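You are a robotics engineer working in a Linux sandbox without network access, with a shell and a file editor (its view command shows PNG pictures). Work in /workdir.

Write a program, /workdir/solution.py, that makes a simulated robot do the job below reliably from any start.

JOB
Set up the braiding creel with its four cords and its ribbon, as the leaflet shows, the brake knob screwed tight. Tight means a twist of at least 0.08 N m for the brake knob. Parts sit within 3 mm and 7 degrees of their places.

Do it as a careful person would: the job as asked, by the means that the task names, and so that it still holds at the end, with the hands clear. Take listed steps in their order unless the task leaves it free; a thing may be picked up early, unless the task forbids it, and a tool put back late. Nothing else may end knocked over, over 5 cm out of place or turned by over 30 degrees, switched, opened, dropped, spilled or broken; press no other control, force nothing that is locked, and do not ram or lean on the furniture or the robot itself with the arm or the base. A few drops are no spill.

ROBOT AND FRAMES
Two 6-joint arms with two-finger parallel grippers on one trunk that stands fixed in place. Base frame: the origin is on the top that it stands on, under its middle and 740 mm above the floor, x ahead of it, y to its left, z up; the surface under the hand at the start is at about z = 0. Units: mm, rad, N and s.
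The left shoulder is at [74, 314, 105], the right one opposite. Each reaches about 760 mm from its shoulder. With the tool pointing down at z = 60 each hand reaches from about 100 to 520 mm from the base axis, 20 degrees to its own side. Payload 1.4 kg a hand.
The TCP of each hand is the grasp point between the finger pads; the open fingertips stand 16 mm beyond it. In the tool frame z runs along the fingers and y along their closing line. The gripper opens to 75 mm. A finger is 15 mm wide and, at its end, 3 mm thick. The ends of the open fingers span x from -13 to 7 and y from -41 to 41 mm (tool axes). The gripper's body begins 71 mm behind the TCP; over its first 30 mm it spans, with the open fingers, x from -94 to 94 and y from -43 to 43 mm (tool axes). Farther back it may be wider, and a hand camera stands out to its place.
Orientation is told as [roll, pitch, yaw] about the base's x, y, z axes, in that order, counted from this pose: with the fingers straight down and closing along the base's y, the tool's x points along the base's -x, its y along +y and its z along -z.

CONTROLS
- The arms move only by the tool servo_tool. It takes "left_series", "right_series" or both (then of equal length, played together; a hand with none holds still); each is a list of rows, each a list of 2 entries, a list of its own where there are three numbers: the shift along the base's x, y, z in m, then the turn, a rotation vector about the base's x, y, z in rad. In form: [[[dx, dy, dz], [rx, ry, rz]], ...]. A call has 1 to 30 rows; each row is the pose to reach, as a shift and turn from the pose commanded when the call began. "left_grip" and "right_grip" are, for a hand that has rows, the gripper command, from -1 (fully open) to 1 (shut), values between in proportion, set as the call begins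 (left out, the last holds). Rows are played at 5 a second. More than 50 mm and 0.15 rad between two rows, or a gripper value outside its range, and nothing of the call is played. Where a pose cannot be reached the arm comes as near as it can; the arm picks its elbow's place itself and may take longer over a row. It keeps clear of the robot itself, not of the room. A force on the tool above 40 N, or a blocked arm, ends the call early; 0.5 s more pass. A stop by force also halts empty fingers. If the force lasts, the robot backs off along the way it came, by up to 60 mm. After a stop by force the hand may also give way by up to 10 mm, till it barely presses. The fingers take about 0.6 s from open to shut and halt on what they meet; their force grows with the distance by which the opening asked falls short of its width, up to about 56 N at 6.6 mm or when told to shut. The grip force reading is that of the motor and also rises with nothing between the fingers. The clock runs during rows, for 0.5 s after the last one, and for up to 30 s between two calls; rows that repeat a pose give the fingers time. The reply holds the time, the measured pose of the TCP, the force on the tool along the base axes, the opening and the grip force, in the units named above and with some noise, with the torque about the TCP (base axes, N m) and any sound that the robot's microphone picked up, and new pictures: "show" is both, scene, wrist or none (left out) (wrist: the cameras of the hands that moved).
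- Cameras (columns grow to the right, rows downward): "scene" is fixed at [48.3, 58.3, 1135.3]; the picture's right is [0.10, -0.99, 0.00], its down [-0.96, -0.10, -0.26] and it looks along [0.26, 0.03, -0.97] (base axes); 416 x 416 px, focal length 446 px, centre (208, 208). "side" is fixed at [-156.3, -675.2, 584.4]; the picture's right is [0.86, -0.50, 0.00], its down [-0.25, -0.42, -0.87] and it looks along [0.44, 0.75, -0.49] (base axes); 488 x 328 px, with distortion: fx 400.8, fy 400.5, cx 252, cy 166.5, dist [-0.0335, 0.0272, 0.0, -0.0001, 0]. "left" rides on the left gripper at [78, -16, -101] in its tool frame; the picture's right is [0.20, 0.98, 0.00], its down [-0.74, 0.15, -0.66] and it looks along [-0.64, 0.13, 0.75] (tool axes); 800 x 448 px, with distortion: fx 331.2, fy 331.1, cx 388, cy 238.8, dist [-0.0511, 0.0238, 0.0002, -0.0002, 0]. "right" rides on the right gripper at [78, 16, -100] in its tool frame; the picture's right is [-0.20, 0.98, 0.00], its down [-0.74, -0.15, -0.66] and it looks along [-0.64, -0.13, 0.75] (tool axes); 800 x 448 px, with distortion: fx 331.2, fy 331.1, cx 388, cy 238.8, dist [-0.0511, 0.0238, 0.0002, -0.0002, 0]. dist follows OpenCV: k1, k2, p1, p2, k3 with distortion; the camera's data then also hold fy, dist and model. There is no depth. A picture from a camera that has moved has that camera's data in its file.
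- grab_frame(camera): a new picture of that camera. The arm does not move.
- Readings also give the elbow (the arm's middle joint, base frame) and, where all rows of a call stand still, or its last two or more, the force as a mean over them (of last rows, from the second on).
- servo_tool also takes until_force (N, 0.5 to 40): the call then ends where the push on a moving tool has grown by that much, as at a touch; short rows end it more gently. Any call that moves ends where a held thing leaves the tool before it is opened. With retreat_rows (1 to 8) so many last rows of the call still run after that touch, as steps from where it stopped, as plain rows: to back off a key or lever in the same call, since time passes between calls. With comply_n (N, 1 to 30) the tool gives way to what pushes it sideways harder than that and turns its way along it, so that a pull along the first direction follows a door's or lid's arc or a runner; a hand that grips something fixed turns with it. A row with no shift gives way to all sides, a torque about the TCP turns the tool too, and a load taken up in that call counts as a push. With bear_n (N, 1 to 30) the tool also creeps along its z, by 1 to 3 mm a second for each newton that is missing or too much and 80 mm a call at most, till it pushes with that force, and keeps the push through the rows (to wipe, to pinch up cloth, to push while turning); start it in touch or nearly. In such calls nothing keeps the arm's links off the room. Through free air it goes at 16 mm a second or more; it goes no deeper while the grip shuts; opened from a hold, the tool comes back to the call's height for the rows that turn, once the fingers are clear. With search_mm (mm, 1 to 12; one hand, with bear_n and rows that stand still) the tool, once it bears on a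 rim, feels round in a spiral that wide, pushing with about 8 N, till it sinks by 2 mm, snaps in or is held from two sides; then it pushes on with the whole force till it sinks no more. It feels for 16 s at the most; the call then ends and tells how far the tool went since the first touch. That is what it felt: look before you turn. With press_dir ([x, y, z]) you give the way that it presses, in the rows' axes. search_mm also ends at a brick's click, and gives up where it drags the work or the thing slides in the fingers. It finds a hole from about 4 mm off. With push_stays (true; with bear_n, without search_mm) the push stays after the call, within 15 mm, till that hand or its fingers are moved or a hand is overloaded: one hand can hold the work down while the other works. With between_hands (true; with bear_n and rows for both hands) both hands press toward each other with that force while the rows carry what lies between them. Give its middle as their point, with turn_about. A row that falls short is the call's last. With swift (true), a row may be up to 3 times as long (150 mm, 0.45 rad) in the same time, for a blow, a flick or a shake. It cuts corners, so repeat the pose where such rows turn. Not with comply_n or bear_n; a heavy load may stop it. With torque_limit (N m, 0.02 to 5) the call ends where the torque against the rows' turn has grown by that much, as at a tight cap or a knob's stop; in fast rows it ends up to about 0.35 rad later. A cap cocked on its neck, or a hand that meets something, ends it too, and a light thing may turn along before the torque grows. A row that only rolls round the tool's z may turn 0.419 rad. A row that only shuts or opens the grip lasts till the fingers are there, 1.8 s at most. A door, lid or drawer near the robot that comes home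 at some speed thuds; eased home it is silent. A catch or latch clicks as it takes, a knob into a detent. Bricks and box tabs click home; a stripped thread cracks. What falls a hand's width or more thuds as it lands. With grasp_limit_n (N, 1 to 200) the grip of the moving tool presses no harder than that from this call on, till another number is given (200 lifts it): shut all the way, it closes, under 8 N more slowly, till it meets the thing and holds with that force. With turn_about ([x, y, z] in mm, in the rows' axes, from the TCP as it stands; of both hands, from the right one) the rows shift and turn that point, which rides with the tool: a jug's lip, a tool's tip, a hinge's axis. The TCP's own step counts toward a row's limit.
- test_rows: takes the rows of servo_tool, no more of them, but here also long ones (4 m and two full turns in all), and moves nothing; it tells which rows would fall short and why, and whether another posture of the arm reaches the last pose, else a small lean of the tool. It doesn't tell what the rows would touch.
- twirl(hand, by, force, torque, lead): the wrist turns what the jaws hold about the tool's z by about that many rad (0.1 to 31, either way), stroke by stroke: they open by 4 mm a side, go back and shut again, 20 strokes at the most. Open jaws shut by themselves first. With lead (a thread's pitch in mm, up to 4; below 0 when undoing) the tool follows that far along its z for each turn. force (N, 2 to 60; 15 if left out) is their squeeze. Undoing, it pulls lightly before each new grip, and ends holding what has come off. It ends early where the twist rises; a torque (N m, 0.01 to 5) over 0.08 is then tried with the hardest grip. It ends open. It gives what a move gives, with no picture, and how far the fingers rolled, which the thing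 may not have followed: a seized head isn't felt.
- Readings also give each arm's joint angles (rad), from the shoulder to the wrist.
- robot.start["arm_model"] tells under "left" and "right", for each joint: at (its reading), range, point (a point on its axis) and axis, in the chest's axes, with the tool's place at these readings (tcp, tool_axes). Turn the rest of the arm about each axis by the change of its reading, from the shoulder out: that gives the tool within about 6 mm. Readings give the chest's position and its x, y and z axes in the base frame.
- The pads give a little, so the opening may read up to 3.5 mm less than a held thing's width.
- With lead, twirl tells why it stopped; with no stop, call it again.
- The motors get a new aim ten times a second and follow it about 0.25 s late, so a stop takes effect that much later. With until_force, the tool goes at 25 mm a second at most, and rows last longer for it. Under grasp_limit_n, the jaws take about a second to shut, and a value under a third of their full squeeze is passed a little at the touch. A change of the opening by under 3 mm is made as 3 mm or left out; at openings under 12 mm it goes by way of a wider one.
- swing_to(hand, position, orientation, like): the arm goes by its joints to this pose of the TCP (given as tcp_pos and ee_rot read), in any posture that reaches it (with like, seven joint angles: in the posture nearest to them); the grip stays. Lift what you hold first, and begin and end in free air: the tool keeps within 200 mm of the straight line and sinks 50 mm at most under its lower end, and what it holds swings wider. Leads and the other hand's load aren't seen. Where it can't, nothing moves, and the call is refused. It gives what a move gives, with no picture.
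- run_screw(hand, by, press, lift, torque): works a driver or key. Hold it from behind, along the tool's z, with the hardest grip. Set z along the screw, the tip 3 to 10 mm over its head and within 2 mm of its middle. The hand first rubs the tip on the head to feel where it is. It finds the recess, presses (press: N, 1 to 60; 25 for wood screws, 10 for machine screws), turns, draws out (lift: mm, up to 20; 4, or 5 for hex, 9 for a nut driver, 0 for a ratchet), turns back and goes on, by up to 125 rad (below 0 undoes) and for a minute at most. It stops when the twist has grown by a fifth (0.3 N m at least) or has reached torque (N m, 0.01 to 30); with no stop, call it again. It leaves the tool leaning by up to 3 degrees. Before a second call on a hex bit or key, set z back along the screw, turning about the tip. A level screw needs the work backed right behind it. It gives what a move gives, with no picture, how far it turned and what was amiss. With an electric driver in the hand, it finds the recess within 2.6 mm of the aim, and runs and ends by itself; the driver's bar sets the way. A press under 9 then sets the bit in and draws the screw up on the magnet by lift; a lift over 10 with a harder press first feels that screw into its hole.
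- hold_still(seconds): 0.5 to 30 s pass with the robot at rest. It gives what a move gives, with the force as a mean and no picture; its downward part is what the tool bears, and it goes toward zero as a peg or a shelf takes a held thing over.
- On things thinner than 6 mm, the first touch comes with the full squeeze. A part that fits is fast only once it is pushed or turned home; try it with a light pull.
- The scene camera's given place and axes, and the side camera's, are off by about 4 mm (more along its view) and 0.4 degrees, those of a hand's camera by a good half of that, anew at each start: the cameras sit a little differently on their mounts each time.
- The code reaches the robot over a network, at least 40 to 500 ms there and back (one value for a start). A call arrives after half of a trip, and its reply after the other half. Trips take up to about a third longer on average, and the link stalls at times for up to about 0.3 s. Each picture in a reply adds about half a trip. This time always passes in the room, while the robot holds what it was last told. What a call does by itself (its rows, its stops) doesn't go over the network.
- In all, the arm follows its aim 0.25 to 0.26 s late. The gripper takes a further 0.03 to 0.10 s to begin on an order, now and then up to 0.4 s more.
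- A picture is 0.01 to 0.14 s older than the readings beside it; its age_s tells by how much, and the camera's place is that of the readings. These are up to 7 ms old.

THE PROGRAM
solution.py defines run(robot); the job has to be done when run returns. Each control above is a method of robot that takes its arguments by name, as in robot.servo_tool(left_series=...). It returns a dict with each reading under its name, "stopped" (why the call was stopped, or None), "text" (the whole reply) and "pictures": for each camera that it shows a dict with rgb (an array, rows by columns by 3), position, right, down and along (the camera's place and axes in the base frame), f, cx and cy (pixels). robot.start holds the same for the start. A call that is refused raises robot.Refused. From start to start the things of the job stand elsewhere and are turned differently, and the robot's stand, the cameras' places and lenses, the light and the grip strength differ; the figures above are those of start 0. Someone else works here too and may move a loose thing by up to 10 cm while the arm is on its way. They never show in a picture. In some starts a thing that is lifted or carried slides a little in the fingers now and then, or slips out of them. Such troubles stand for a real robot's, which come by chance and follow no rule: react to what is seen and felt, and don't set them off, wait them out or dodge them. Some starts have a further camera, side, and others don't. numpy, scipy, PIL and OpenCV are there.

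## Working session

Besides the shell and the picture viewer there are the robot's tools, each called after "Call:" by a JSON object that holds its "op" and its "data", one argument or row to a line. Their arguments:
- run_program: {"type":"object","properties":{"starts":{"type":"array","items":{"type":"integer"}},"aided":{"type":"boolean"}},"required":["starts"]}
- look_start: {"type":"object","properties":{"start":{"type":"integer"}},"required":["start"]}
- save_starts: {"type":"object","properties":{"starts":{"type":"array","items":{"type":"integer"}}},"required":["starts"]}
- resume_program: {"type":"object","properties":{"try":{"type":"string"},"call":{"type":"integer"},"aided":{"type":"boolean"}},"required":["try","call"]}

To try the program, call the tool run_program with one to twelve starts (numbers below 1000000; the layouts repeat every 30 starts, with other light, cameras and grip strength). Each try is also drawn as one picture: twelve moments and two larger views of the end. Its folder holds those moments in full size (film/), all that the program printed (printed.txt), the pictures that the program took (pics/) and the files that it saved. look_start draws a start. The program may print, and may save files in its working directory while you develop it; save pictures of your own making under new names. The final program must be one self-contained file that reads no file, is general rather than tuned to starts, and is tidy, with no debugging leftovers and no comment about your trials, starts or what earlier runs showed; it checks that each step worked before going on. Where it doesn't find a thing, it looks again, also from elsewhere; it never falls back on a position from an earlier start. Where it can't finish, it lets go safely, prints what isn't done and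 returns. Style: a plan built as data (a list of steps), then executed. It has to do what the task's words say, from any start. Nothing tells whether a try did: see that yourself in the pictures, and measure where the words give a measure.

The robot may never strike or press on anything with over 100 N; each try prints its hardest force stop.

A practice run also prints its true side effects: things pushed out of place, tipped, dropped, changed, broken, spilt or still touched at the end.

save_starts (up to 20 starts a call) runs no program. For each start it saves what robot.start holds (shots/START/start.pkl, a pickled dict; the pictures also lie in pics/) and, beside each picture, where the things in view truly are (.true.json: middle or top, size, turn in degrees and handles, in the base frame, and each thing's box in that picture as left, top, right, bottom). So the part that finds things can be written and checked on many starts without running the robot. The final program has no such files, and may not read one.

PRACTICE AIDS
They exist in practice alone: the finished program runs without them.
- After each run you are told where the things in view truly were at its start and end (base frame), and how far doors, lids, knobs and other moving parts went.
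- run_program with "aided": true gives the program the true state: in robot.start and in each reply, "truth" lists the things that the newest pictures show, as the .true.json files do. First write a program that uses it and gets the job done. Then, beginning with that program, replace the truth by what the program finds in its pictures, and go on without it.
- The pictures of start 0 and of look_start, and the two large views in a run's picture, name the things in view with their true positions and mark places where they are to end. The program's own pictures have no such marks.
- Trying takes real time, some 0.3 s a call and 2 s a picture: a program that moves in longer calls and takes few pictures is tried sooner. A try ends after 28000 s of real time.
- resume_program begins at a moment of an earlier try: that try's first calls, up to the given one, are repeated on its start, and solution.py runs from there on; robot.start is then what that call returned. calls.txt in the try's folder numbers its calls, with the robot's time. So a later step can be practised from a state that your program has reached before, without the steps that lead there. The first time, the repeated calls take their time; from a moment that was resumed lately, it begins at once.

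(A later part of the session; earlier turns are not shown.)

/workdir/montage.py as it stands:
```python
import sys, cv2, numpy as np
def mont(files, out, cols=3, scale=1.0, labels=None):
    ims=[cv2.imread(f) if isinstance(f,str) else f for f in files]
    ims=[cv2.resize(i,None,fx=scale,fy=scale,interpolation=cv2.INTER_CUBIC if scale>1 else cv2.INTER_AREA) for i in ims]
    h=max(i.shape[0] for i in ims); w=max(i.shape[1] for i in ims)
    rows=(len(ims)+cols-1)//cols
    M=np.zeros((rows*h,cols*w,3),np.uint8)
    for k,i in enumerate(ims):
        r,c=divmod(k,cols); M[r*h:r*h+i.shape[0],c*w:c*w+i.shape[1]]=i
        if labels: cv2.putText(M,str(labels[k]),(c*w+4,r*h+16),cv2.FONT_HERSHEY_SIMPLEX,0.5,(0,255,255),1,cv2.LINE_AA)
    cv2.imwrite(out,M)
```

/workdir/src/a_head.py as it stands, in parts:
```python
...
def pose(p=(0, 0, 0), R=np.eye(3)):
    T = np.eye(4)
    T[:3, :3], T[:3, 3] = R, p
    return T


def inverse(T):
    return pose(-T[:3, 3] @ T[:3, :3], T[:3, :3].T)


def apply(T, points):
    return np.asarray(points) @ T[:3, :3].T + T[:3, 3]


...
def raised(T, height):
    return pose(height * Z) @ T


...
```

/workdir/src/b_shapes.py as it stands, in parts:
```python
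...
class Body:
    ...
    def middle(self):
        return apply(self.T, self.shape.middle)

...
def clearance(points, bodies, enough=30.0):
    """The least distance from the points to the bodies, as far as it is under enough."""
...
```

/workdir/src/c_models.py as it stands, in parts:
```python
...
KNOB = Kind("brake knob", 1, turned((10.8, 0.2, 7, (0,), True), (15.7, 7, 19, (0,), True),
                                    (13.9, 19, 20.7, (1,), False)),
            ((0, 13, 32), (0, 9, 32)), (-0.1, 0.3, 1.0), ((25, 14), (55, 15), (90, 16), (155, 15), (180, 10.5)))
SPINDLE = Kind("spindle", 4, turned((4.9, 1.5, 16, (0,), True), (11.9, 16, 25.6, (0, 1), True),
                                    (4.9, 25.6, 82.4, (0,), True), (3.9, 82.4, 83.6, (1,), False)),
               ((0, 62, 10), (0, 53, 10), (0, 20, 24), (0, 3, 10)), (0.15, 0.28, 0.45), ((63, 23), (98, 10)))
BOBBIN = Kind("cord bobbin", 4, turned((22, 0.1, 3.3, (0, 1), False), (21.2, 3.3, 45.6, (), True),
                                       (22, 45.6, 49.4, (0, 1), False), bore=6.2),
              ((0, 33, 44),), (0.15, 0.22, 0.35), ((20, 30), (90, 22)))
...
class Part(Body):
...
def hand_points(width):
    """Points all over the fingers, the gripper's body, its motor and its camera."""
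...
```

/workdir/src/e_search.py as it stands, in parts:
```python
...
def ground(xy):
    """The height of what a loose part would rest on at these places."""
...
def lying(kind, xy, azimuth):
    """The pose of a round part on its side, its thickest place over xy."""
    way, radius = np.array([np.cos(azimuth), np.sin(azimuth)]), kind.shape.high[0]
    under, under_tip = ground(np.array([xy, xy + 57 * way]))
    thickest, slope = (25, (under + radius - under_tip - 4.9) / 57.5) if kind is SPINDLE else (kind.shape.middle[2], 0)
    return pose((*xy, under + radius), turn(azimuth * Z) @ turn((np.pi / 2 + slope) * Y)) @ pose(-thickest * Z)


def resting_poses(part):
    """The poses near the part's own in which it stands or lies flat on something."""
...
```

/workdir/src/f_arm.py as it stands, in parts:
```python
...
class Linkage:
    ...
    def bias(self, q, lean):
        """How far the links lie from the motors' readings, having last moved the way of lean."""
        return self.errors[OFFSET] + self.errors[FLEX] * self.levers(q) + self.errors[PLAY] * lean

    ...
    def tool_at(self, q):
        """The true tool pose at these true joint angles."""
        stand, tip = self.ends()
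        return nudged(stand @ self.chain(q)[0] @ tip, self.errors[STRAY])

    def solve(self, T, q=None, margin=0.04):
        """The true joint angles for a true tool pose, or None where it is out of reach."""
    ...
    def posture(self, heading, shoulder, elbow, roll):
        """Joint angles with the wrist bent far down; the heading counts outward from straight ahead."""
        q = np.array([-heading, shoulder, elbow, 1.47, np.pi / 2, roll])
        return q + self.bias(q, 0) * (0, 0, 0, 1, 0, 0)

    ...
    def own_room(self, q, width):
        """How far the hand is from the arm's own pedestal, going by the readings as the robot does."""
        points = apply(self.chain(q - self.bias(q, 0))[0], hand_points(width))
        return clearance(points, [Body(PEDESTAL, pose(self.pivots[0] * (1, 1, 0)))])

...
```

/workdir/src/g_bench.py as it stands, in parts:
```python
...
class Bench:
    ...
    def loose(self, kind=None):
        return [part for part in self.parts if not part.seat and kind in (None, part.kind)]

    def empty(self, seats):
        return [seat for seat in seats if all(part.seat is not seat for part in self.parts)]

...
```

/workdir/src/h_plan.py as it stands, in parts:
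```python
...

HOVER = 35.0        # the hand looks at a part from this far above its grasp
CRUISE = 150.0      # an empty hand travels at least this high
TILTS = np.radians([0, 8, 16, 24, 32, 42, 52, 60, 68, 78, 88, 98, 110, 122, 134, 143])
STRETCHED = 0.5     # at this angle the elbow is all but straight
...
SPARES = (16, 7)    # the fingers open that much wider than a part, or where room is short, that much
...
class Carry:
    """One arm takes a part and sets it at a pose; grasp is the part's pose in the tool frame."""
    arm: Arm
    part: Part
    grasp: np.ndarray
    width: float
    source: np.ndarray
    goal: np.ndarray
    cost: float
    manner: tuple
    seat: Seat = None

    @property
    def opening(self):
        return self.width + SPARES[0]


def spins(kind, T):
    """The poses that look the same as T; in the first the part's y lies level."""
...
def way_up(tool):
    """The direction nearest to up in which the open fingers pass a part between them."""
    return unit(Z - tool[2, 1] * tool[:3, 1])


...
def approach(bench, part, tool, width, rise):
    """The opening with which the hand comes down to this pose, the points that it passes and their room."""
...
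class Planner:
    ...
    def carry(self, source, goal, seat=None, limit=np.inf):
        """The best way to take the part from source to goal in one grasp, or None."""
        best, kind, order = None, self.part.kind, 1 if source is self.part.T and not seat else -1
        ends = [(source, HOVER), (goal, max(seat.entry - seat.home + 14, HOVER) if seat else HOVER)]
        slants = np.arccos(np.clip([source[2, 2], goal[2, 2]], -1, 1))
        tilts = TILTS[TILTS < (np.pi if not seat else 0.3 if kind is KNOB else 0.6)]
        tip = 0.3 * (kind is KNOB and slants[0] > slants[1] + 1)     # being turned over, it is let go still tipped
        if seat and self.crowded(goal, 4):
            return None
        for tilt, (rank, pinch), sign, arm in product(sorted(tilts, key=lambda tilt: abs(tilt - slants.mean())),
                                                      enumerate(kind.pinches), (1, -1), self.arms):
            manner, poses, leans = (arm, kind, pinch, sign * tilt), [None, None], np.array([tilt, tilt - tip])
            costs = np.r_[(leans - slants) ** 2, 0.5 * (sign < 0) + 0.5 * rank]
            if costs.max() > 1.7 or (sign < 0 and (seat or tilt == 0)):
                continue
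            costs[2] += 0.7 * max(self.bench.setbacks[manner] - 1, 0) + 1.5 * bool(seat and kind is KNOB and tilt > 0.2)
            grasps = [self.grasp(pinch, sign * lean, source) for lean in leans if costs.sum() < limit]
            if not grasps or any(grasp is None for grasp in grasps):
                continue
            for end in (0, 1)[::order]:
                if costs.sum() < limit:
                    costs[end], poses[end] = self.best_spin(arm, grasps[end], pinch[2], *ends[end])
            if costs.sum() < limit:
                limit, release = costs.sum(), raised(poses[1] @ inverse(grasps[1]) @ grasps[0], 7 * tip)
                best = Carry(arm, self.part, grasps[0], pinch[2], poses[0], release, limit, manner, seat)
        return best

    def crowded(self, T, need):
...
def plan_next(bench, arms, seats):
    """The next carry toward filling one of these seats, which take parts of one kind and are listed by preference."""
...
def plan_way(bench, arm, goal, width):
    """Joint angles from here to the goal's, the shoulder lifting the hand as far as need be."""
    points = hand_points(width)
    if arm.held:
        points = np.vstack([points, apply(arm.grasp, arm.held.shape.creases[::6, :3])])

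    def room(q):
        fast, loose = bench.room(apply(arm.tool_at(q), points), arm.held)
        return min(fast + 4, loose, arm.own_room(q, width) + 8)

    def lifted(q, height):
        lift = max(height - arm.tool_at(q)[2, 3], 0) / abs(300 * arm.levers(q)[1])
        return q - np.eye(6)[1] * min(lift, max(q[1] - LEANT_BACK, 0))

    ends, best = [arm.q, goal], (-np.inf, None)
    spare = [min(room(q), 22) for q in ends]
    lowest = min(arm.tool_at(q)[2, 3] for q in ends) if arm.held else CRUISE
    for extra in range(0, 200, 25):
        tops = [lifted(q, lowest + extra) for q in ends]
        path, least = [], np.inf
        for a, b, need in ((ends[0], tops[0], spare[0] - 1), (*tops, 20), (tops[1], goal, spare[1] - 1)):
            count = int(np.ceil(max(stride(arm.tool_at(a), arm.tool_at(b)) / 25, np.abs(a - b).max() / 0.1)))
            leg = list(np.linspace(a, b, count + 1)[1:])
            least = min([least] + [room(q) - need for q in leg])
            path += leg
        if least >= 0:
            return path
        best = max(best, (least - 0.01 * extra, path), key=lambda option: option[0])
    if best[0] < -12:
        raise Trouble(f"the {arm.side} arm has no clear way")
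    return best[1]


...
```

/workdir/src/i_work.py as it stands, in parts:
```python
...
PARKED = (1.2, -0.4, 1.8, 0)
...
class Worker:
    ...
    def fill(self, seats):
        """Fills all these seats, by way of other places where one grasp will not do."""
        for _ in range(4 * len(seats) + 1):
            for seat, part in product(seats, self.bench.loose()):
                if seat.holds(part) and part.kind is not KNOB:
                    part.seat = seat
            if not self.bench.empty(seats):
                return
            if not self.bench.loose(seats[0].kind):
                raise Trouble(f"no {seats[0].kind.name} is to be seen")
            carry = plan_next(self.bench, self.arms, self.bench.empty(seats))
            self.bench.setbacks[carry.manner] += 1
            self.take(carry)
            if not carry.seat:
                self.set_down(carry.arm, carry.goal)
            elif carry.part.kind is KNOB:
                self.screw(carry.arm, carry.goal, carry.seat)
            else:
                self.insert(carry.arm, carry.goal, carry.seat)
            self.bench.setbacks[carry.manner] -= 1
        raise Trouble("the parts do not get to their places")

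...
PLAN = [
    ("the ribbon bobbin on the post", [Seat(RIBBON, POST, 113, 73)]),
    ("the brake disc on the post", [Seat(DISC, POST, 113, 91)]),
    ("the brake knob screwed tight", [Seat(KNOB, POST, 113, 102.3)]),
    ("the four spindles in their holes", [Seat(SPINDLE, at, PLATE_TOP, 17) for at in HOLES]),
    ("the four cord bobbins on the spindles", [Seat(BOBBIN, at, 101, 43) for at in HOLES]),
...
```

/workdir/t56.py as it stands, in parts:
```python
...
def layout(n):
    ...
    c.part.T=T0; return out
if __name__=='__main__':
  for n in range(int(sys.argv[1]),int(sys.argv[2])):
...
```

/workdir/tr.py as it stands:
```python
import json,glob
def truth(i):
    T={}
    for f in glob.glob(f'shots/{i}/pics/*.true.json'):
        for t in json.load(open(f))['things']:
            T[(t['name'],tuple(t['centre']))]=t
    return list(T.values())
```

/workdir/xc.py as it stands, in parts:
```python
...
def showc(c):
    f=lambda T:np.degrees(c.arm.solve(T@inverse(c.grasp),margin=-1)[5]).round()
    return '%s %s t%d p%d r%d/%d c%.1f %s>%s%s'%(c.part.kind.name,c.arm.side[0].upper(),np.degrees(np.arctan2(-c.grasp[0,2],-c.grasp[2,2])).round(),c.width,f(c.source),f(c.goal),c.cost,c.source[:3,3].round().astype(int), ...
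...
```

View /workdir/v/a.png

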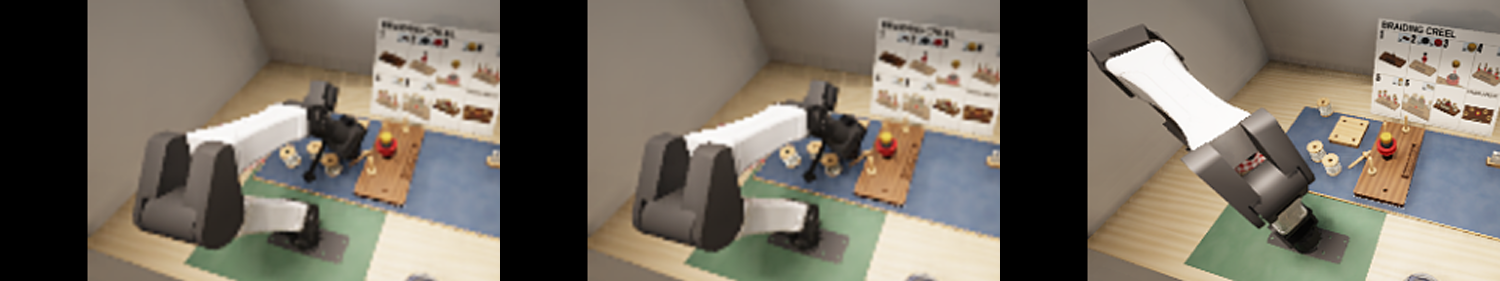

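```bash
cd /workdir && sed -n 478,535p runs/047_start422/calls.txt | awk '{printf "%s:%s:%s ", $1,$2,$4}'; echo; ls runs/047_start422/pics | sort -n | grep png | awk -F_ '$1>478 && $1<530' | tr '\n' ' '; cat dev.py | head -30
```

```text
478:1155.9:servo_tool 479:1156.7:servo_tool 480:1159.3:servo_tool 481:1160.2:servo_tool 482:1162.7:servo_tool 483:1163.5:servo_tool 484:1167.2:servo_tool 485:1167.4:grab_frame 486:1201.1:servo_tool 487:1202.0:servo_tool 488:1207.3:servo_tool 489:1208.2:servo_tool 490:1211.2:servo_tool 491:1212.0:servo_tool 492:1229.2:servo_tool 493:1230.1:servo_tool 494:1231.6:servo_tool 495:1233.2:servo_tool 496:1234.1:servo_tool 497:1235.6:servo_tool 498:1238.0:servo_tool 499:1238.9:servo_tool 500:1240.9:servo_tool 501:1242.8:servo_tool 502:1244.5:servo_tool 503:1246.2:servo_tool 504:1247.1:servo_tool 505:1249.6:servo_tool 506:1251.4:servo_tool 507:1253.3:servo_tool 508:1254.2:servo_tool 509:1256.2:servo_tool 510:1258.4:servo_tool 511:1263.9:servo_tool 512:1267.4:servo_tool 513:1268.3:servo_tool 514:1271.4:servo_tool 515:1272.3:servo_tool 516:1276.6:servo_tool 517:1277.6:servo_tool 518:1280.7:servo_tool 519:1281.6:servo_tool 520:1284.4:servo_tool 521:1285.2:servo_tool 522:1288.0:servo_tool 523:1288.8:servo_tool 524:1292.8:servo_tool 525:1297.0:servo_tool 526:1297.9:servo_tool 527:1300.5:servo_tool 528:1301.4:servo_tool 529:1304.1:servo_tool 530:1305.0:servo_tool 531:1307.7:servo_tool 532:1308.5:servo_tool 533:1311.1:servo_tool 534:1312.0:servo_tool 535:1314.5:servo_tool 
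479_right.png 481_right.png 483_scene.png 485_left.png 487_left.png 489_left.png 492_left.png 494_left.png 497_left.png 502_left.png 506_left.png 511_left.png 513_left.png 515_left.png 517_left.png 519_left.png 522_left.png 525_right.png 527_right.png 529_right.png import glob,pickle,json,os
for _f in sorted(glob.glob('/workdir/src/*.py')): exec(compile(open(_f).read(),_f,'exec'))
np.set_printoptions(precision=3,suppress=True,linewidth=170)
from montage import mont
from xlib import rot_of,Kin,J
from tr import truth
def loadlog(run): return pickle.load(open(f'/workdir/runs/{run}/log.pkl','rb'))
def draw(view,bodies,others=(),k=1,box=None,rgb=None,gamma=1.0):
    im=np.clip(view.rgb if rgb is None else rgb,0,255); im=(255*(im/255)**gamma).astype(np.uint8)[...,::-1]
    x0,y0,x1,y1=[int(v) for v in box] if box is not None else (0,0,*view.size)
    x0=max(x0,0);y0=max(y0,0)
    im=cv2.resize(np.ascontiguousarray(im[y0:y1,x0:x1]),None,fx=k,fy=k,interpolation=cv2.INTER_CUBIC)
    for i,b in enumerate(bodies):
        _,uv,_=view.outline(b,others)
        for u in (uv-[x0,y0]+.5)*k-.5: cv2.circle(im,tuple((u*16).round().astype(int)),12 if k>1.5 else 6,[(0,255,0),(255,0,255),(0,255,255),(255,255,0)][i%4],-1,cv2.LINE_AA,4)
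    return im
KN={k.name:k for k in list(globals().values()) if isinstance(k,Kind)}
def looks(*runs):
    out=[]
    for run in runs:
        for d in pickle.load(open(f'/workdir/v/looks_{run}.pkl','rb')):
            rgb=cv2.imread(d['file'])[...,::-1]; v=View({**d['pic'],'rgb':rgb}); v.raw=rgb; v.T=d['T']; v.d=d
            v.riders=[(hand_shape(round(d['width'])),inverse(d['mount']))]
            v.parts=[]
            for name,T,t,held in d['parts']:
                p=Part(KN[name],T); p.t=t; p.held=held; v.parts.append(p)
            yield v
HT={'spindle':84,'comb':54,'cord bobbin':50,'ribbon bobbin':18,'brake disc':11,'brake knob':21}
TK={'creel spindle':SPINDLE,'guide comb':COMB,'cord bobbin':BOBBIN,'ribbon bobbin':RIBBON,'brake disc':DISC,'brake knob':KNOB}
RUNS=[r for r in sorted(os.listdir('/workdir/runs')) if r.startswith('023')]
```

```bash
cd /workdir && cat > t63.py <<'EOF'
from t56 import *
def state422():
    w,B=layout(2); S=lambda x,y:(x-340,y-160)
    B.parts=[p for p in B.parts if p.kind is not SPINDLE]
    for _,(x,) in PLAN[:3]: p=B.loose(x.kind)[0]; p.T,p.seat=x.T,x
    for x in PLAN[3][1][:3]: p=Part(SPINDLE,x.T); p.seat=x; B.parts.append(p)
    return w,B
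def put(arm,q,width=None):
    arm.read=q-arm.bias(q,arm.lean)
    if width is not None: arm.width=width
if __name__=='__main__':
  for az in (130,-50):
    w,B=state422(); a=np.radians(az)
    p=Part(SPINDLE,lying(SPINDLE,np.array([-23,96])-17*np.array([np.cos(a),np.sin(a)]),a)); B.parts.append(p); print(p.middle)
    c=plan_next(B,w.arms,B.empty(PLAN[3][1])); print(showc(c),c.source[:3,3],c.goal[:3,3])
    arm=c.arm; tool=c.source@inverse(c.grasp); q0=arm.solve(pose(24*way_up(tool))@tool); put(arm,q0,9); arm.held,arm.grasp=p,c.grasp
    q1=arm.solve(raised(c.goal,20)@inverse(c.grasp),margin=.02); print(q0,q1)
    try: print(len(plan_way(B,arm,q1,9)))
    except Trouble as e: print(e)
    pts=np.vstack([hand_points(9),apply(arm.grasp,p.shape.creases[::6,:3])])
    for q in np.linspace(q0,q1,12):
        row=[]
        for lift in (0,.1,.2,.4,.6):
            qq=q-lift*np.eye(6)[1]; row.append('%4.0f z%3.0f f%3.0f l%3.0f o%3.0f'%(100*qq[1],arm.tool_at(qq)[2,3],*B.room(apply(arm.tool_at(qq),pts),p),arm.own_room(qq,9)))
        print(arm.tool_at(q)[:3,3].round(),' | '.join(row))
EOF
python t63.py
```

```text
[-23.27   96.322  18.769]
spL t-68 p10 r-51/42 c14.5>[-125  235] az-11 [ 3.878 63.968 23.936] [-125.  235.    9.]
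[-0.087 -0.276  2.374  0.735  1.164 -0.891] [-1.713  0.089  2.608  1.211  0.547  0.725]
the left arm has no clear way
[-41. 117.  50.]  -28 z 50 f  2 l 18 o 30 |  -38 z 72 f 20 l 22 o 30 |  -48 z 95 f 22 l 30 o 30 |  -68 z139 f 30 l 30 o 30 |  -88 z182 f 30 l 30 o 30
[-62. 134.  39.]  -24 z 39 f 12 l -8 o 30 |  -34 z 59 f 23 l -3 o 30 |  -44 z 79 f 30 l  3 o 30 |  -64 z119 f 30 l 30 o 30 |  -84 z159 f 30 l 30 o 30
[-82. 144.  33.]  -21 z 33 f  3 l-15 o 29 |  -31 z 50 f 23 l-13 o 28 |  -41 z 67 f 30 l -5 o 26 |  -61 z104 f 30 l 27 o 22 |  -81 z140 f 30 l 30 o 15
[-100.  150.   31.]  -18 z 31 f -4 l-13 o  8 |  -28 z 45 f 15 l-15 o  5 |  -38 z 61 f 30 l -8 o  3 |  -58 z 93 f 30 l 17 o -4 |  -78 z125 f 30 l 30 o-11
[-113.  153.   32.]  -14 z 32 f -8 l-14 o -1 |  -24 z 45 f  9 l-15 o -4 |  -34 z 58 f 27 l -8 o -8 |  -54 z 86 f 30 l 10 o-16 |  -74 z115 f 30 l 30 o-20
[-121.  155.   38.]  -11 z 38 f -8 l-13 o-10 |  -21 z 49 f  6 l-21 o -9 |  -31 z 60 f 22 l-16 o-13 |  -51 z 84 f 30 l  5 o-21 |  -71 z109 f 30 l 30 o-23
[-125.  159.   46.]   -8 z 46 f -8 l -8 o-18 |  -18 z 55 f  6 l -9 o-21 |  -28 z 65 f 20 l -6 o-24 |  -48 z 85 f 30 l  5 o-31 |  -68 z107 f 30 l 30 o-32
[-126.  166.   56.]   -4 z 56 f -6 l  2 o -9 |  -14 z 64 f  6 l  4 o -9 |  -24 z 72 f 19 l  8 o-13 |  -44 z 90 f 30 l 12 o-12 |  -64 z108 f 30 l 30 o-16
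[-125.  177.   67.]   -1 z 67 f -2 l 13 o  6 |  -11 z 74 f  8 l 16 o  7 |  -21 z 81 f 20 l 20 o  2 |  -41 z 97 f 30 l 25 o  3 |  -61 z113 f 30 l 30 o  3
[-125.  193.   78.]    2 z 78 f  4 l 25 o 27 |   -8 z 84 f 13 l 30 o 24 |  -18 z 91 f 22 l 30 o 22 |  -38 z105 f 30 l 30 o 21 |  -58 z119 f 30 l 30 o 21
[-128.  214.   88.]    6 z 88 f 12 l 30 o 30 |   -4 z 95 f 19 l 30 o 30 |  -14 z101 f 27 l 30 o 30 |  -34 z114 f 30 l 30 o 30 |  -54 z127 f 30 l 30 o 26
[-135.  238.   98.]    9 z 98 f 22 l 30 o 30 |   -1 z104 f 28 l 30 o 30 |  -11 z111 f 30 l 30 o 30 |  -31 z124 f 30 l 30 o 30 |  -51 z136 f 30 l 30 o 29
[-23.136  96.162  26.013]
spL t88 p10 r-53/-52 c10.3>[ -53 -139] az-120 [-49.3   127.343  13.616] [ -52.593 -138.51    23.936]
[ 0.01   0.241  1.81   1.202  1.153 -0.94 ] [ 1.168  0.623  1.344  1.27   1.695 -0.916]
29
[-5. 93. 65.]   24 z 65 f 19 l 21 o 30 |   14 z 91 f 26 l 24 o 30 |    4 z117 f 30 l 30 o 30 |  -16 z168 f 30 l 30 o 30 |  -36 z216 f 30 l 30 o 30
[ 0. 71. 63.]   28 z 63 f  4 l 30 o 30 |   18 z 90 f  6 l 30 o 30 |    8 z117 f 17 l 30 o 30 |  -12 z170 f 30 l 30 o 30 |  -32 z220 f 30 l 30 o 30
[ 3. 48. 61.]   31 z 61 f -8 l 30 o 30 |   21 z 89 f -8 l 30 o 30 |   11 z117 f -2 l 30 o 30 |   -9 z172 f 30 l 30 o 30 |  -29 z224 f 30 l 30 o 30
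[ 4. 24. 59.]   35 z 59 f-11 l 30 o 30 |   25 z 88 f -8 l 30 o 30 |   15 z117 f -6 l 30 o 30 |   -5 z173 f 23 l 30 o 30 |  -25 z228 f 30 l 30 o 30
[ 3. -2. 58.]   38 z 58 f -8 l 30 o 30 |   28 z 87 f -8 l 30 o 30 |   18 z117 f -8 l 30 o 30 |   -2 z175 f 14 l 30 o 30 |  -22 z231 f 30 l 30 o 30
[ -0. -29.  56.]   41 z 56 f-11 l 30 o 30 |   31 z 87 f -6 l 30 o 30 |   21 z117 f -7 l 30 o 30 |    1 z178 f 17 l 30 o 30 |  -19 z235 f 30 l 30 o 30
[ -6. -56.  55.]   45 z 55 f -7 l 30 o 30 |   35 z 86 f  2 l 30 o 30 |   25 z117 f -2 l 30 o 30 |    5 z180 f 23 l 30 o 30 |  -15 z239 f 30 l 30 o 30
[-15. -84.  53.]   48 z 53 f -7 l 30 o 30 |   38 z 85 f 10 l 30 o 30 |   28 z118 f 18 l 30 o 30 |    8 z182 f 30 l 30 o 30 |  -12 z243 f 30 l 30 o 30
[ -27. -111.   52.]   52 z 52 f -6 l 30 o 30 |   42 z 85 f 11 l 30 o 30 |   32 z118 f 30 l 30 o 30 |   12 z184 f 30 l 30 o 30 |   -8 z247 f 30 l 30 o 30
[ -43. -139.   51.]   55 z 51 f 11 l 30 o 30 |   45 z 85 f 23 l 30 o 30 |   35 z119 f 30 l 30 o 30 |   15 z187 f 30 l 30 o 30 |   -5 z251 f 30 l 30 o 30
[ -61. -166.   50.]   59 z 50 f 20 l 30 o 30 |   49 z 85 f 30 l 30 o 30 |   39 z120 f 30 l 30 o 30 |   19 z189 f 30 l 30 o 30 |   -1 z255 f 30 l 30 o 30
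[ -83. -192.   49.]   62 z 49 f 21 l 30 o 30 |   52 z 85 f 30 l 30 o 30 |   42 z121 f 30 l 30 o 30 |   22 z191 f 30 l 30 o 30 |    2 z259 f 30 l 30 o 30
```

```bash
cd /workdir && python - <<'EOF'
import cv2
from montage import mont
mont([cv2.imread('runs/047_start422/pics/%d_left.png'%n)[::-1,::-1].copy() for n in (487,492,497,502)],'v/a.png',2)
EOF
```

```text
(no output)
```

View /workdir/v/a.png

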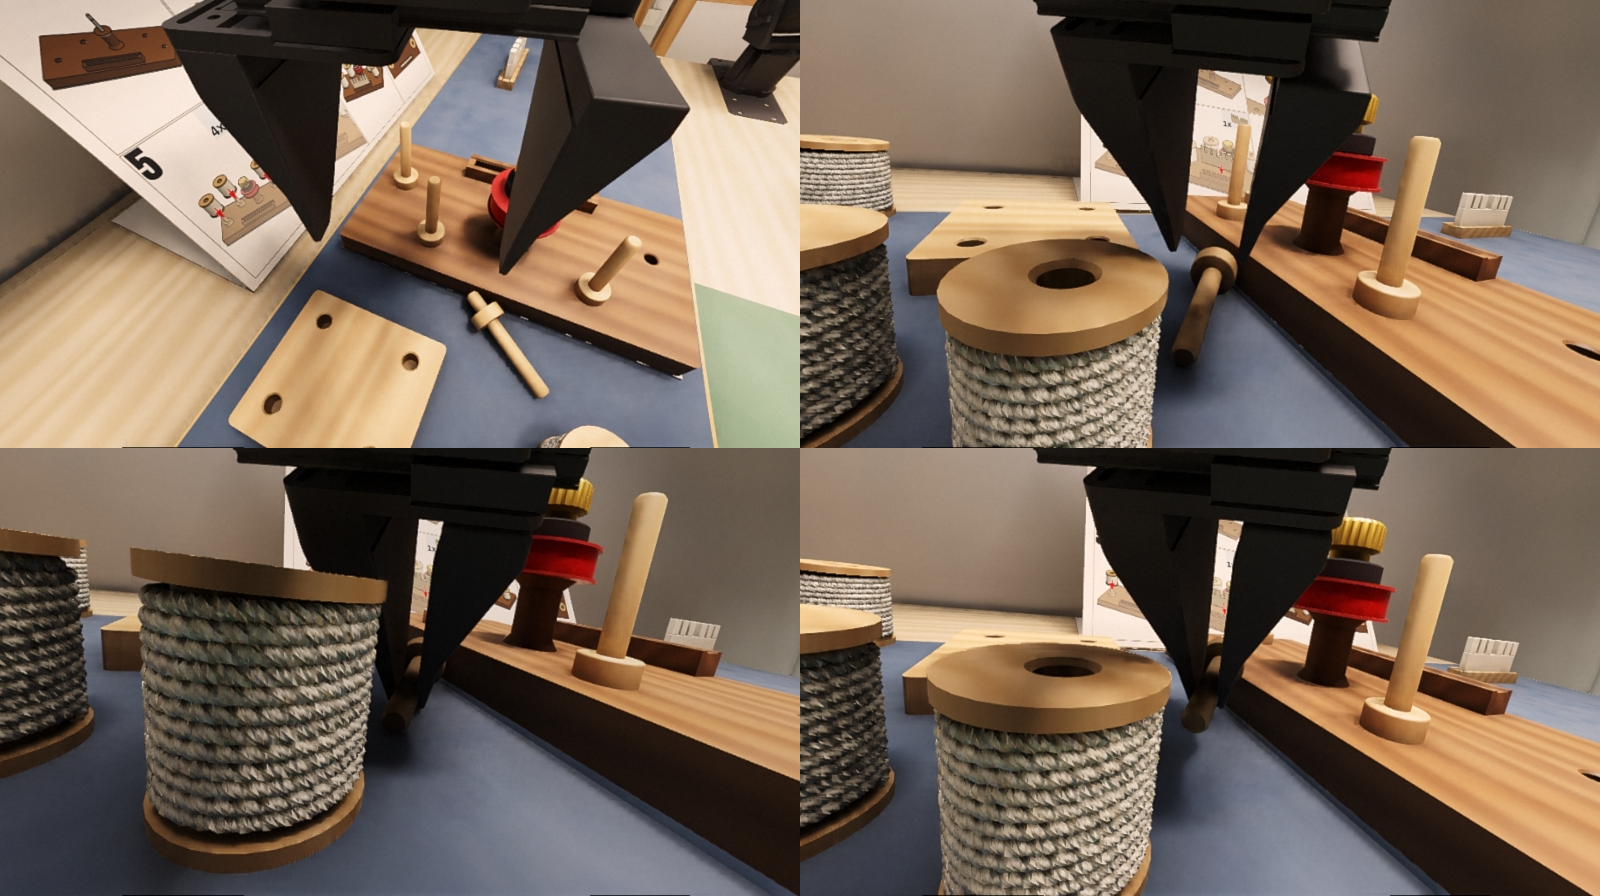

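```bash
cd /workdir && python - <<'EOF'
p='src/h_plan.py'; s=open(p).read()
def rep(old,new):
    global s
    assert s.count(old)==1,(s.count(old),old); s=s.replace(old,new)
rep('''HOVER = 35.0        # the hand looks at a part from this far above its grasp
''','''HOVER = 35.0        # the hand looks at a part from this far above its grasp
LIFT = 24.0         # a part is lifted this far before it is carried off
''')
rep('''    manner: tuple
    seat: Seat = None

    @property
    def opening(self):
        return self.width + SPARES[0]
''','''    traits: list        # what a setback is counted against
    seat: Seat = None

    @property
    def opening(self):
        return self.width + SPARES[0]

    @property
    def arrival(self):
        """The height of the part's foot at the end of the way."""
        return self.seat.entry + 14 if self.seat else self.goal[2, 3] + 20
''')
rep('''            manner, poses, leans = (arm, kind, pinch, sign * tilt), [None, None], np.array([tilt, tilt - tip])
''','''            traits = [(arm, kind, pinch, sign * tilt), (arm, kind, *goal[:2, 3] // 50)]
            poses, leans = [None, None], np.array([tilt, tilt - tip])
''')
rep('''            costs[2] += 0.7 * max(self.bench.setbacks[manner] - 1, 0) + 1.5 * bool(seat and kind is KNOB and tilt > 0.2)
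''','''            costs[2] += 0.7 * sum(max(self.bench.setbacks[trait] - 1, 0) for trait in traits)
            costs[2] += 1.5 * bool(seat and kind is KNOB and tilt > 0.2)
''')
rep('''                limit, release = costs.sum(), raised(poses[1] @ inverse(grasps[1]) @ grasps[0], 7 * tip)
                best = Carry(arm, self.part, grasps[0], pinch[2], poses[0], release, limit, manner, seat)
        return best
''','''                release = raised(poses[1] @ inverse(grasps[1]) @ grasps[0], 7 * tip)
                carry = Carry(arm, self.part, grasps[0], pinch[2], poses[0], release, costs.sum(), traits, seat)
                if self.passable(carry):
                    best, limit = carry, carry.cost
        return best

    def passable(self, carry):
        """Whether the hand, with the part in it, can get past the arm's own pedestal."""
        ends = [carry.arm.solve(T @ inverse(carry.grasp), margin=-1) for T in (carry.source, carry.goal)]
        return min(carry.arm.own_room(q, carry.width) for q in np.linspace(*ends, 10)) > 5
''')
rep('''    """Joint angles from here to the goal's, the shoulder lifting the hand as far as need be."""''',
    '''    """Joint angles from here to the goal's, the shoulder lifting and the elbow unfolding as far as need be."""''')
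rep('''    for extra in range(0, 200, 25):
        tops = [lifted(q, lowest + extra) for q in ends]
''','''    folded = max(q[2] for q in ends)
    for fold, extra in product(np.arange(folded, min(folded - 0.1, 1.7), -0.3), range(0, 200, 25)):
        tops = [lifted(np.r_[q[:2], min(q[2], fold), q[3:]], lowest + extra) for q in ends]
''')
rep('''least - 0.01 * extra, path)''','''least - 0.01 * extra - 2 * (folded - fold), path)''')
open(p,'w').write(s)
p='src/i_work.py'; s=open(p).read()
rep('''            self.bench.setbacks[carry.manner] += 1
''','''            self.bench.setbacks.update(carry.traits)
''')
rep('''            self.bench.setbacks[carry.manner] -= 1
''','''            self.bench.setbacks.subtract(carry.traits)
''')
open(p,'w').write(s)
p='src/h_plan.py'; s=open(p).read()
rep('''LIFT = 24.0         # a part is lifted this far before it is carried off
''','')
rep('''
    @property
    def arrival(self):
        """The height of the part's foot at the end of the way."""
        return self.seat.entry + 14 if self.seat else self.goal[2, 3] + 20
''','')
open(p,'w').write(s)
EOF
cat > t64.py <<'EOF'
# random fallen parts in the saved layouts: plans all carries and checks each way
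from t63 import *
def ways(w,B,c):
    arm=c.arm; tool=c.source@inverse(c.grasp); arm.held=None; c.part.T=c.source; out=[]
    def leg(q0,q1,width):
        put(arm,q0,width)
        try: path=plan_way(B,arm,q1,round(width))
        except Trouble: return 'NOWAY'
        pts=hand_points(round(width))
        if arm.held: pts=np.vstack([pts,apply(arm.grasp,c.part.shape.creases[::6,:3])])
        r=np.array([(*B.room(apply(arm.tool_at(q),pts),arm.held),arm.own_room(q,round(width))) for q in path]).min(axis=0)
        return 'tight%s'%r.round() if r[0]<0 or r[1]<1.5 or r[2]<3 else ''
    park=arm.posture(*PARKED); S=lambda T:arm.solve(T,margin=.02)
    op=approach(B,c.part,tool,c.width,HOVER)[0]
    qs=[S(pose(HOVER*way_up(tool))@tool),S(pose(24*way_up(tool))@tool),S(raised(c.goal,(c.seat.entry+14-c.goal[2,3]) if c.seat else 20)@inverse(c.grasp))]
    g=c.goal@inverse(c.grasp); qs.append(S(pose(HOVER*way_up(g))@g))
    if any(q is None for q in qs): return ['UNREACH%s'%[q is None for q in qs]]
    out.append(leg(park,qs[0],op)); arm.held,arm.grasp=c.part,c.grasp
    out.append(leg(qs[1],qs[2],c.width)); arm.held=None
    c.part.T,c.part.seat=(c.goal,c.seat)
    if not c.seat: c.part.T=resting_poses(c.part)[0] if c.part.kind is not KNOB else pose((*c.goal[:2,3],9)) if c.goal[2,2]>.8 else resting_poses(c.part)[0]
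    out.append(leg(qs[3],park,c.opening))
    return out
def case(seed):
    rng=np.random.default_rng(seed); n=int(rng.integers(30)); w,B=layout(n)
    step=int(rng.choice([0,1,2,3,3,3,3,3,4,4,4])); seats=PLAN[step][1]; kind=seats[0].kind
    for _,ss in PLAN[:step]:
        B.parts=[p for p in B.parts if p.kind is not ss[0].kind]
        for x in ss: p=Part(x.kind,x.T); p.seat=x; B.parts.append(p)
    B.parts=[p for p in B.parts if p.kind is not kind]
    for x in seats[:-1]: p=Part(x.kind,x.T); p.seat=x; B.parts.append(p)
    for _ in range(500):
        xy=np.array([rng.uniform(-200,200),rng.uniform(-30,400) if step>2 else rng.uniform(-430,80)]); az=rng.uniform(0,6.3)
        T=lying(kind,xy,az) if kind is SPINDLE or (kind in (BOBBIN,KNOB) and rng.random()<.6) else pose((*xy,ground(xy[None])[0]))
        pts=apply(T,kind.shape.creases[:,:3]); g=ground(pts[:,:2])
        if clearance(pts,B.bodies)>-0.6 and pts[:,2].min()>-1 and g.min()==g.max() and min(np.linalg.norm(xy-a.pivots[0,:2]) for a in w.arms)>90: break
    B.parts.append(Part(kind,T)); return w,B,seats,'%d L%d %s %s az%d z%.0f'%(seed,n,kind.name[-7:],B.parts[-1].middle.round().astype(int),np.degrees(az),T[2,2])
if __name__=='__main__':
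  for seed in (range(int(sys.argv[1]),int(sys.argv[2])) if ',' not in sys.argv[1] else eval(sys.argv[1])):
    w,B,seats,s=case(seed); t=time.time()
    try:
        for k in range(6):
            if not B.empty(seats): break
            c=plan_next(B,w.arms,B.empty(seats)); s+=' | '+showc(c); o=ways(w,B,c)
            if any(o): s+=' ##'+str(o)
        else: s+=' ## LOOP'
    except Trouble as e: s+=' ## '+str(e)
    print(s,'%.0fs'%(time.time()-t),flush=True)
EOF
export OMP_NUM_THREADS=1 OPENBLAS_NUM_THREADS=1
python t63.py | grep -v "|"; (timeout 480 python t64.py 0 100 > v/m1.txt 2>&1 & timeout 480 python t64.py 100 200 > v/m2.txt 2>&1; wait); cat v/m1.txt v/m2.txt | wc -l; cat v/m1.txt v/m2.txt | grep -E "##|Error|line" | cut -c1-260
```

```text
[-23.27   96.322  18.769]
spL t-60 p10 r-52/-71 c16.4>[  -5 -115] az-36 [ 3.878 63.968 23.936] [  -5. -115.    9.]
[-0.148 -0.321  2.442  0.643  1.034 -0.911] [ 1.217  0.55   1.775  1.107  2.592 -1.233]
32
[-23.136  96.162  26.013]
spL t88 p10 r-53/-52 c10.3>[ -53 -139] az-120 [-49.3   127.343  13.616] [ -52.593 -138.51    23.936]
[ 0.01   0.241  1.81   1.202  1.153 -0.94 ] [ 1.168  0.623  1.344  1.27   1.695 -0.916]
29
Still running in the background as job /tmp/bash_jobs.1000/491698eb9e95 (pid 10671).
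```

```bash
cd /workdir && cat v/m1.txt v/m2.txt | cut -c1-230
```

```text
0 L25 spindle [-75 -11  43] az5 z-0 | spL t110 p10 r50/-27 c9.5>[-125 -135] az-90 | spR t-60 p10 r-33/63 c7.9>[-125 -160] az-45 | spL t8 p10 r3/-1 c0.0 71s
1 L14 spindle [-67 137  19] az298 z-0 | spL t110 p10 r-74/-24 c14.4>[-125  -90] az-90 ##['', 'tight[14.  1. 19.]', ''] | spR t-60 p10 r-18/64 c7.6>[-125 -115] az165 | spL t0 p10 r6/4 c0.0 55s
2 L25 ke knob [-81 -15  43] az33 z1 | knL t8 p32 r-19/-4 c0.1 1s
3 L24  bobbin [-105  -21   42] az210 z1 | boL t8 p56 r-3/-7 c0.3 1s
4 L21  bobbin [-49 315  34] az62 z1 | boL t8 p44 r6/-3 c0.0 0s
5 L20  bobbin [-47 146  31] az16 z0 | boL t-52 p44 r34/44 c7.6>[-125  235] az-28 | boL t8 p44 r40/6 c0.1 5s
6 L13 spindle [187 227  10] az243 z-0 | spL t-60 p10 r63/-69 c11.5>[-125  115] az-36 | spL t0 p10 r4/-2 c0.0 11s
7 L28 spindle [-63 346  19] az1 z-0 | spL t110 p10 r-25/-62 c9.5>[ -53 -139] az-120 | spR t-60 p10 r-20/73 c7.8>[ -65 -115] az53 | spL t8 p10 r4/-2 c0.0 68s
8 L21 spindle [-68  18  43] az172 z-0 | spL t-68 p10 r28/-63 c11.5>[-125  115] az-116 | spL t0 p10 r3/-3 c0.0 16s
9 L12  bobbin [-85 229  34] az280 z1 | boL t8 p44 r5/-2 c0.0 0s
10 L23  bobbin [-117  326   31] az53 z0 | boL t-52 p44 r13/69 c6.3>[-125  235] az121 | boL t8 p44 r4/-7 c0.0 4s
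11 L4 ke disc [   0 -123   15] az10 z1 | diL t8 p38 r-2/-3 c0.7 1s
12 L18 ke knob [ 179 -333   16] az64 z0 | knR t110 p32 r-50/96 c6.1>[-134 -155] az-30 | knR t52 p32 r64/6 c4.2>[-127 -118] az59 | knL t8 p32 r-1/-5 c0.0 33s
13 L26  bobbin [-25 322  31] az147 z0 | boL t-52 p44 r-82/53 c7.0>[-125  235] az121 | boL t8 p44 r-4/-6 c0.1 6s
14 L4  bobbin [-56 272  34] az310 z1 | boL t8 p44 r-3/-3 c0.0 0s
15 L27 spindle [25 16 43] az259 z-0 | spL t134 p10 r-93/-2 c17.4>[-137 -139] az-59 | spR t-60 p10 r-86/70 c8.6>[-125 -160] az53 | spL t8 p10 r-2/-4 c0.0 69s
16 L16 spindle [-38  25  43] az125 z-0 | boL t0 p44 r3/-5 c0.0>[ -65 -160] az0 ## no way to bring a spindle to its place 5s
17 L22  bobbin [-46 154  34] az220 z1 | boL t8 p44 r-5/-12 c0.0 0s
18 L26 spindle [102  99  19] az29 z-0 ## no way to bring a spindle to its place 2s
100 L23  bobbin [39 94 34] az15 z1 | boL t24 p44 r-38/7 c0.5 1s
101 L9  bobbin [-56 307  31] az213 z0 | boL t-52 p44 r9/62 c7.6>[-125  235] az-28 | boL t8 p44 r0/-3 c0.0 4s
102 L13 ke disc [ 34 -10  39] az107 z1 | diL t8 p38 r-16/-2 c3.7 ##['', 'tight[-1. 30. 30.]', ''] 1s
103 L16 spindle [-99  35  43] az310 z-0 | spL t110 p10 r-37/-28 c10.9>[-125 -135] az-90 | spR t-60 p10 r-30/68 c7.9>[-125 -160] az-45 | spL t0 p10 r2/-3 c0.0 60s
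104 L21  bobbin [102 286  34] az149 z1 | boL t8 p44 r2/-3 c0.1 1s
105 L8 spindle [ 28 302  19] az71 z-0 | spL t110 p10 r52/-62 c9.4>[ -53 -139] az-120 | spR t-60 p10 r-20/72 c7.8>[ -65 -115] az53 | spL t8 p10 r4/-2 c0.0 67s
106 L16  bobbin [-184   23   25] az167 z1 | boL t8 p44 r-49/-3 c0.2 1s
107 L3 spindle [-10 169  19] az265 z-0 | spL t122 p10 r-104/-32 c12.7>[-125  -90] az-90 | spR t-60 p10 r-41/56 c8.0>[-125 -115] az-45 | spL t8 p10 r1/3 c0.0 72s
108 L0  bobbin [-111  275   31] az306 z0 | boL t-52 p44 r-107/72 c7.4>[-125  235] az121 | boL t8 p44 r5/-9 c0.0 7s
109 L16 spindle [185 179  10] az240 z-0 | spL t-88 p24 r51/11 c11.8>[  76 -172] az150 | spL t-68 p10 r13/40 c7.2>[-125  235] az-11 | spL t0 p10 r-3/-3 c0.0 67s
110 L17  bobbin [  5 276  31] az181 z0 | boL t-52 p44 r-27/55 c6.4>[-125  235] az121 | boL t8 p44 r-2/-5 c0.1 4s
111 L14 ke disc [-132 -172   15] az237 z1 | diL t8 p38 r40/-4 c0.8 1s
112 L5 ke disc [ -95 -270   15] az260 z1 | diL t16 p38 r2/-3 c2.9 1s
113 L8  bobbin [-132 -407   18] az256 z1 | boR t32 p56 r54/6 c1.7 1s
114 L4  bobbin [ 58 157  50] az185 z1 | boL t8 p44 r3/-3 c0.0 0s
115 L18 spindle [-212    8   10] az225 z-0 | spL t110 p10 r-64/-24 c8.9>[-125 -135] az-90 | spR t-60 p10 r-32/65 c7.9>[-125 -160] az-45 | spL t8 p10 r3/-2 c0.0 58s
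116 L7 ke disc [   3 -125   15] az108 z1 | diL t8 p38 r-105/-6 c1.7 1s
117 L3  bobbin [-79 270  31] az141 z0 | boL t-52 p44 r-71/-58 c8.5>[-125  175] az85 | boL t8 p44 r-33/3 c0.1 6s
118 L11  bobbin [-29 175  31] az219 z0 | boL t-52 p44 r49/64 c8.8>[-125  235] az-28 | boL t8 p44 r1/-2 c0.0 4s
119 L12  bobbin [ 93 322  34] az51 z1 | boL t8 p44 r4/-2 c0.0 0s
120 L9  bobbin [ 58 -16  55] az170 z0 ## no way to bring a cord bobbin to its place 1s
```

```bash
cd /workdir && cat > t65.py <<'EOF'
import glob,re
n=0;runs=0
for d in sorted(glob.glob('runs/0[2-9]*')):
    try: L=open(d+'/dev.txt').read().split('\n')
    except: continue
    if not any('===== survey' in l for l in L) or any('CYCLE' in l for l in L): continue
    runs+=1; cur=None
    for i,l in enumerate(L):
        if re.match(r'===== #\d+ ',l): cur=l
        if 'left the tool' in l and 'TROUBLE' in l and cur:
            kind=re.match(r'===== #\d+ (\D+?) [LR] ',cur).group(1)
            j=next((j for j in range(i,len(L)) if L[j].startswith('===== survey')),None)
            if j is None: continue
            F=[]
            for m in L[j+1:j+14]:
                if m.startswith('   found '+kind): F.append(re.sub(r'err \[.*?\]','',m[9+len(kind):]))
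            fallen=[f for f in F if not re.search(r'tilt \d/\d$',f)]
            print(d[5:],kind,re.search(r'\[.*\]>\[.*?\]',cur).group(0),'->',fallen or ('upright', F if len(F)==1 else len(F))); n+=1
print(n,runs)
EOF
python t65.py | sed 's/  */ /g' | cut -c1-190
```

```text
028_start47 cord bobbin [ 21 254 9]>[-66 40 43] -> [' [ 64.8 326.7 30.8] True tilt 90/90']
028_start52 brake knob [ -4 -159 9]>[ 0 15 102] -> ('upright', [' [ 0.1 15. 102.4] True tilt 0/1'])
028_start52 brake knob [ 0 15 102]>[ 0 15 102] -> ('upright', [' [ 0.2 14.9 102.4] True tilt 0/1'])
030_start69 brake knob [ 56 -447 9]>[ -65 -160 9] -> [' [ -18.2 -129.1 30. ] True tilt 180/180']
030_start73 brake knob [ 119 -398 9]>[ -5 -115 9] -> ('upright', [' [ 122.9 -398.5 9. ] True tilt 0/0'])
030_start73 cord bobbin [162 287 8]>[-112 -12 43] -> [' [177.3 275.4 21.7] True tilt 90/90']
031_start103 brake knob [ -6 -114 9]>[ 0 15 102] -> ('upright', [' [ -4.2 -115.3 9.1] True tilt 0/0'])
031_start104 brake knob [ 28 -369 9]>[ -5 -160 9] -> ('upright', [' [ 28.7 -368.5 9. ] True tilt 0/0'])
034_start65 brake knob [ -85 -492 9]>[ -65 -160 9] -> ('upright', [' [ -52.2 -439.5 9.2] True tilt 0/0'])
034_start65 spindle [43 99 9]>[-66 40 17] -> [' [ 58.1 104.1 24. ] True tilt 97/97']
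035_start123 brake knob [ -3 -114 9]>[ 0 15 102] -> [' [ -5. -118.2 18.4] False tilt 54/55']
035_start127 ribbon bobbin [ -73 -476 9]>[ -65 -205 9] -> ('upright', [' [ -48.5 -448.6 9.2] True tilt 0/0'])
035_start127 brake knob [ -64 -162 9]>[ 0 15 102] -> [' [ 5.5 -163.9 30. ] True tilt 180/180']
042_start127 brake knob [ -65 -161 9]>[ 0 15 102] -> ('upright', [' [ -62.2 -162.6 9.2] True tilt 0/0'])
044_start173 brake knob [ -5 -162 9]>[ 0 15 102] -> [' [ -5.7 -178.1 25.4] True tilt 90/90']
044_start173 brake knob [ -55 -163 9]>[ 0 15 102] -> ('upright', [' [ -57.5 -160.4 9.2] True tilt 0/0'])
044_start173 cord bobbin [-22 271 9]>[66 40 43] -> [' [-41.2 268.4 30.7] True tilt 90/90']
044_start176 brake disc [ -95 -147 9]>[ 0 15 91] -> ('upright', [' [ -90.1 -154.4 9.2] True tilt 0/0'])
044_start176 cord bobbin [-127 108 9]>[-112 -12 43] -> [' [-121.4 121.3 31.2] True tilt 90/90']
046_start176 brake knob [ 130 -428 9]>[ -65 -160 9] -> [' [ -54.7 -145.1 25. ] True tilt 90/90']
046_start176 spindle [188 315 13]>[-125 -135 24] -> [' [191.6 340.2 14.7] True tilt 97/97']
046_start176 spindle [192 342 15]>[-125 -135 24] -> [' [ -10.4 -132.7 24.1] True tilt 97/97']
046_start193 brake knob [ 119 -398 9]>[ -5 -160 9] -> [' [ 34.8 -124.4 30.1] True tilt 180/180']
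23 59
```

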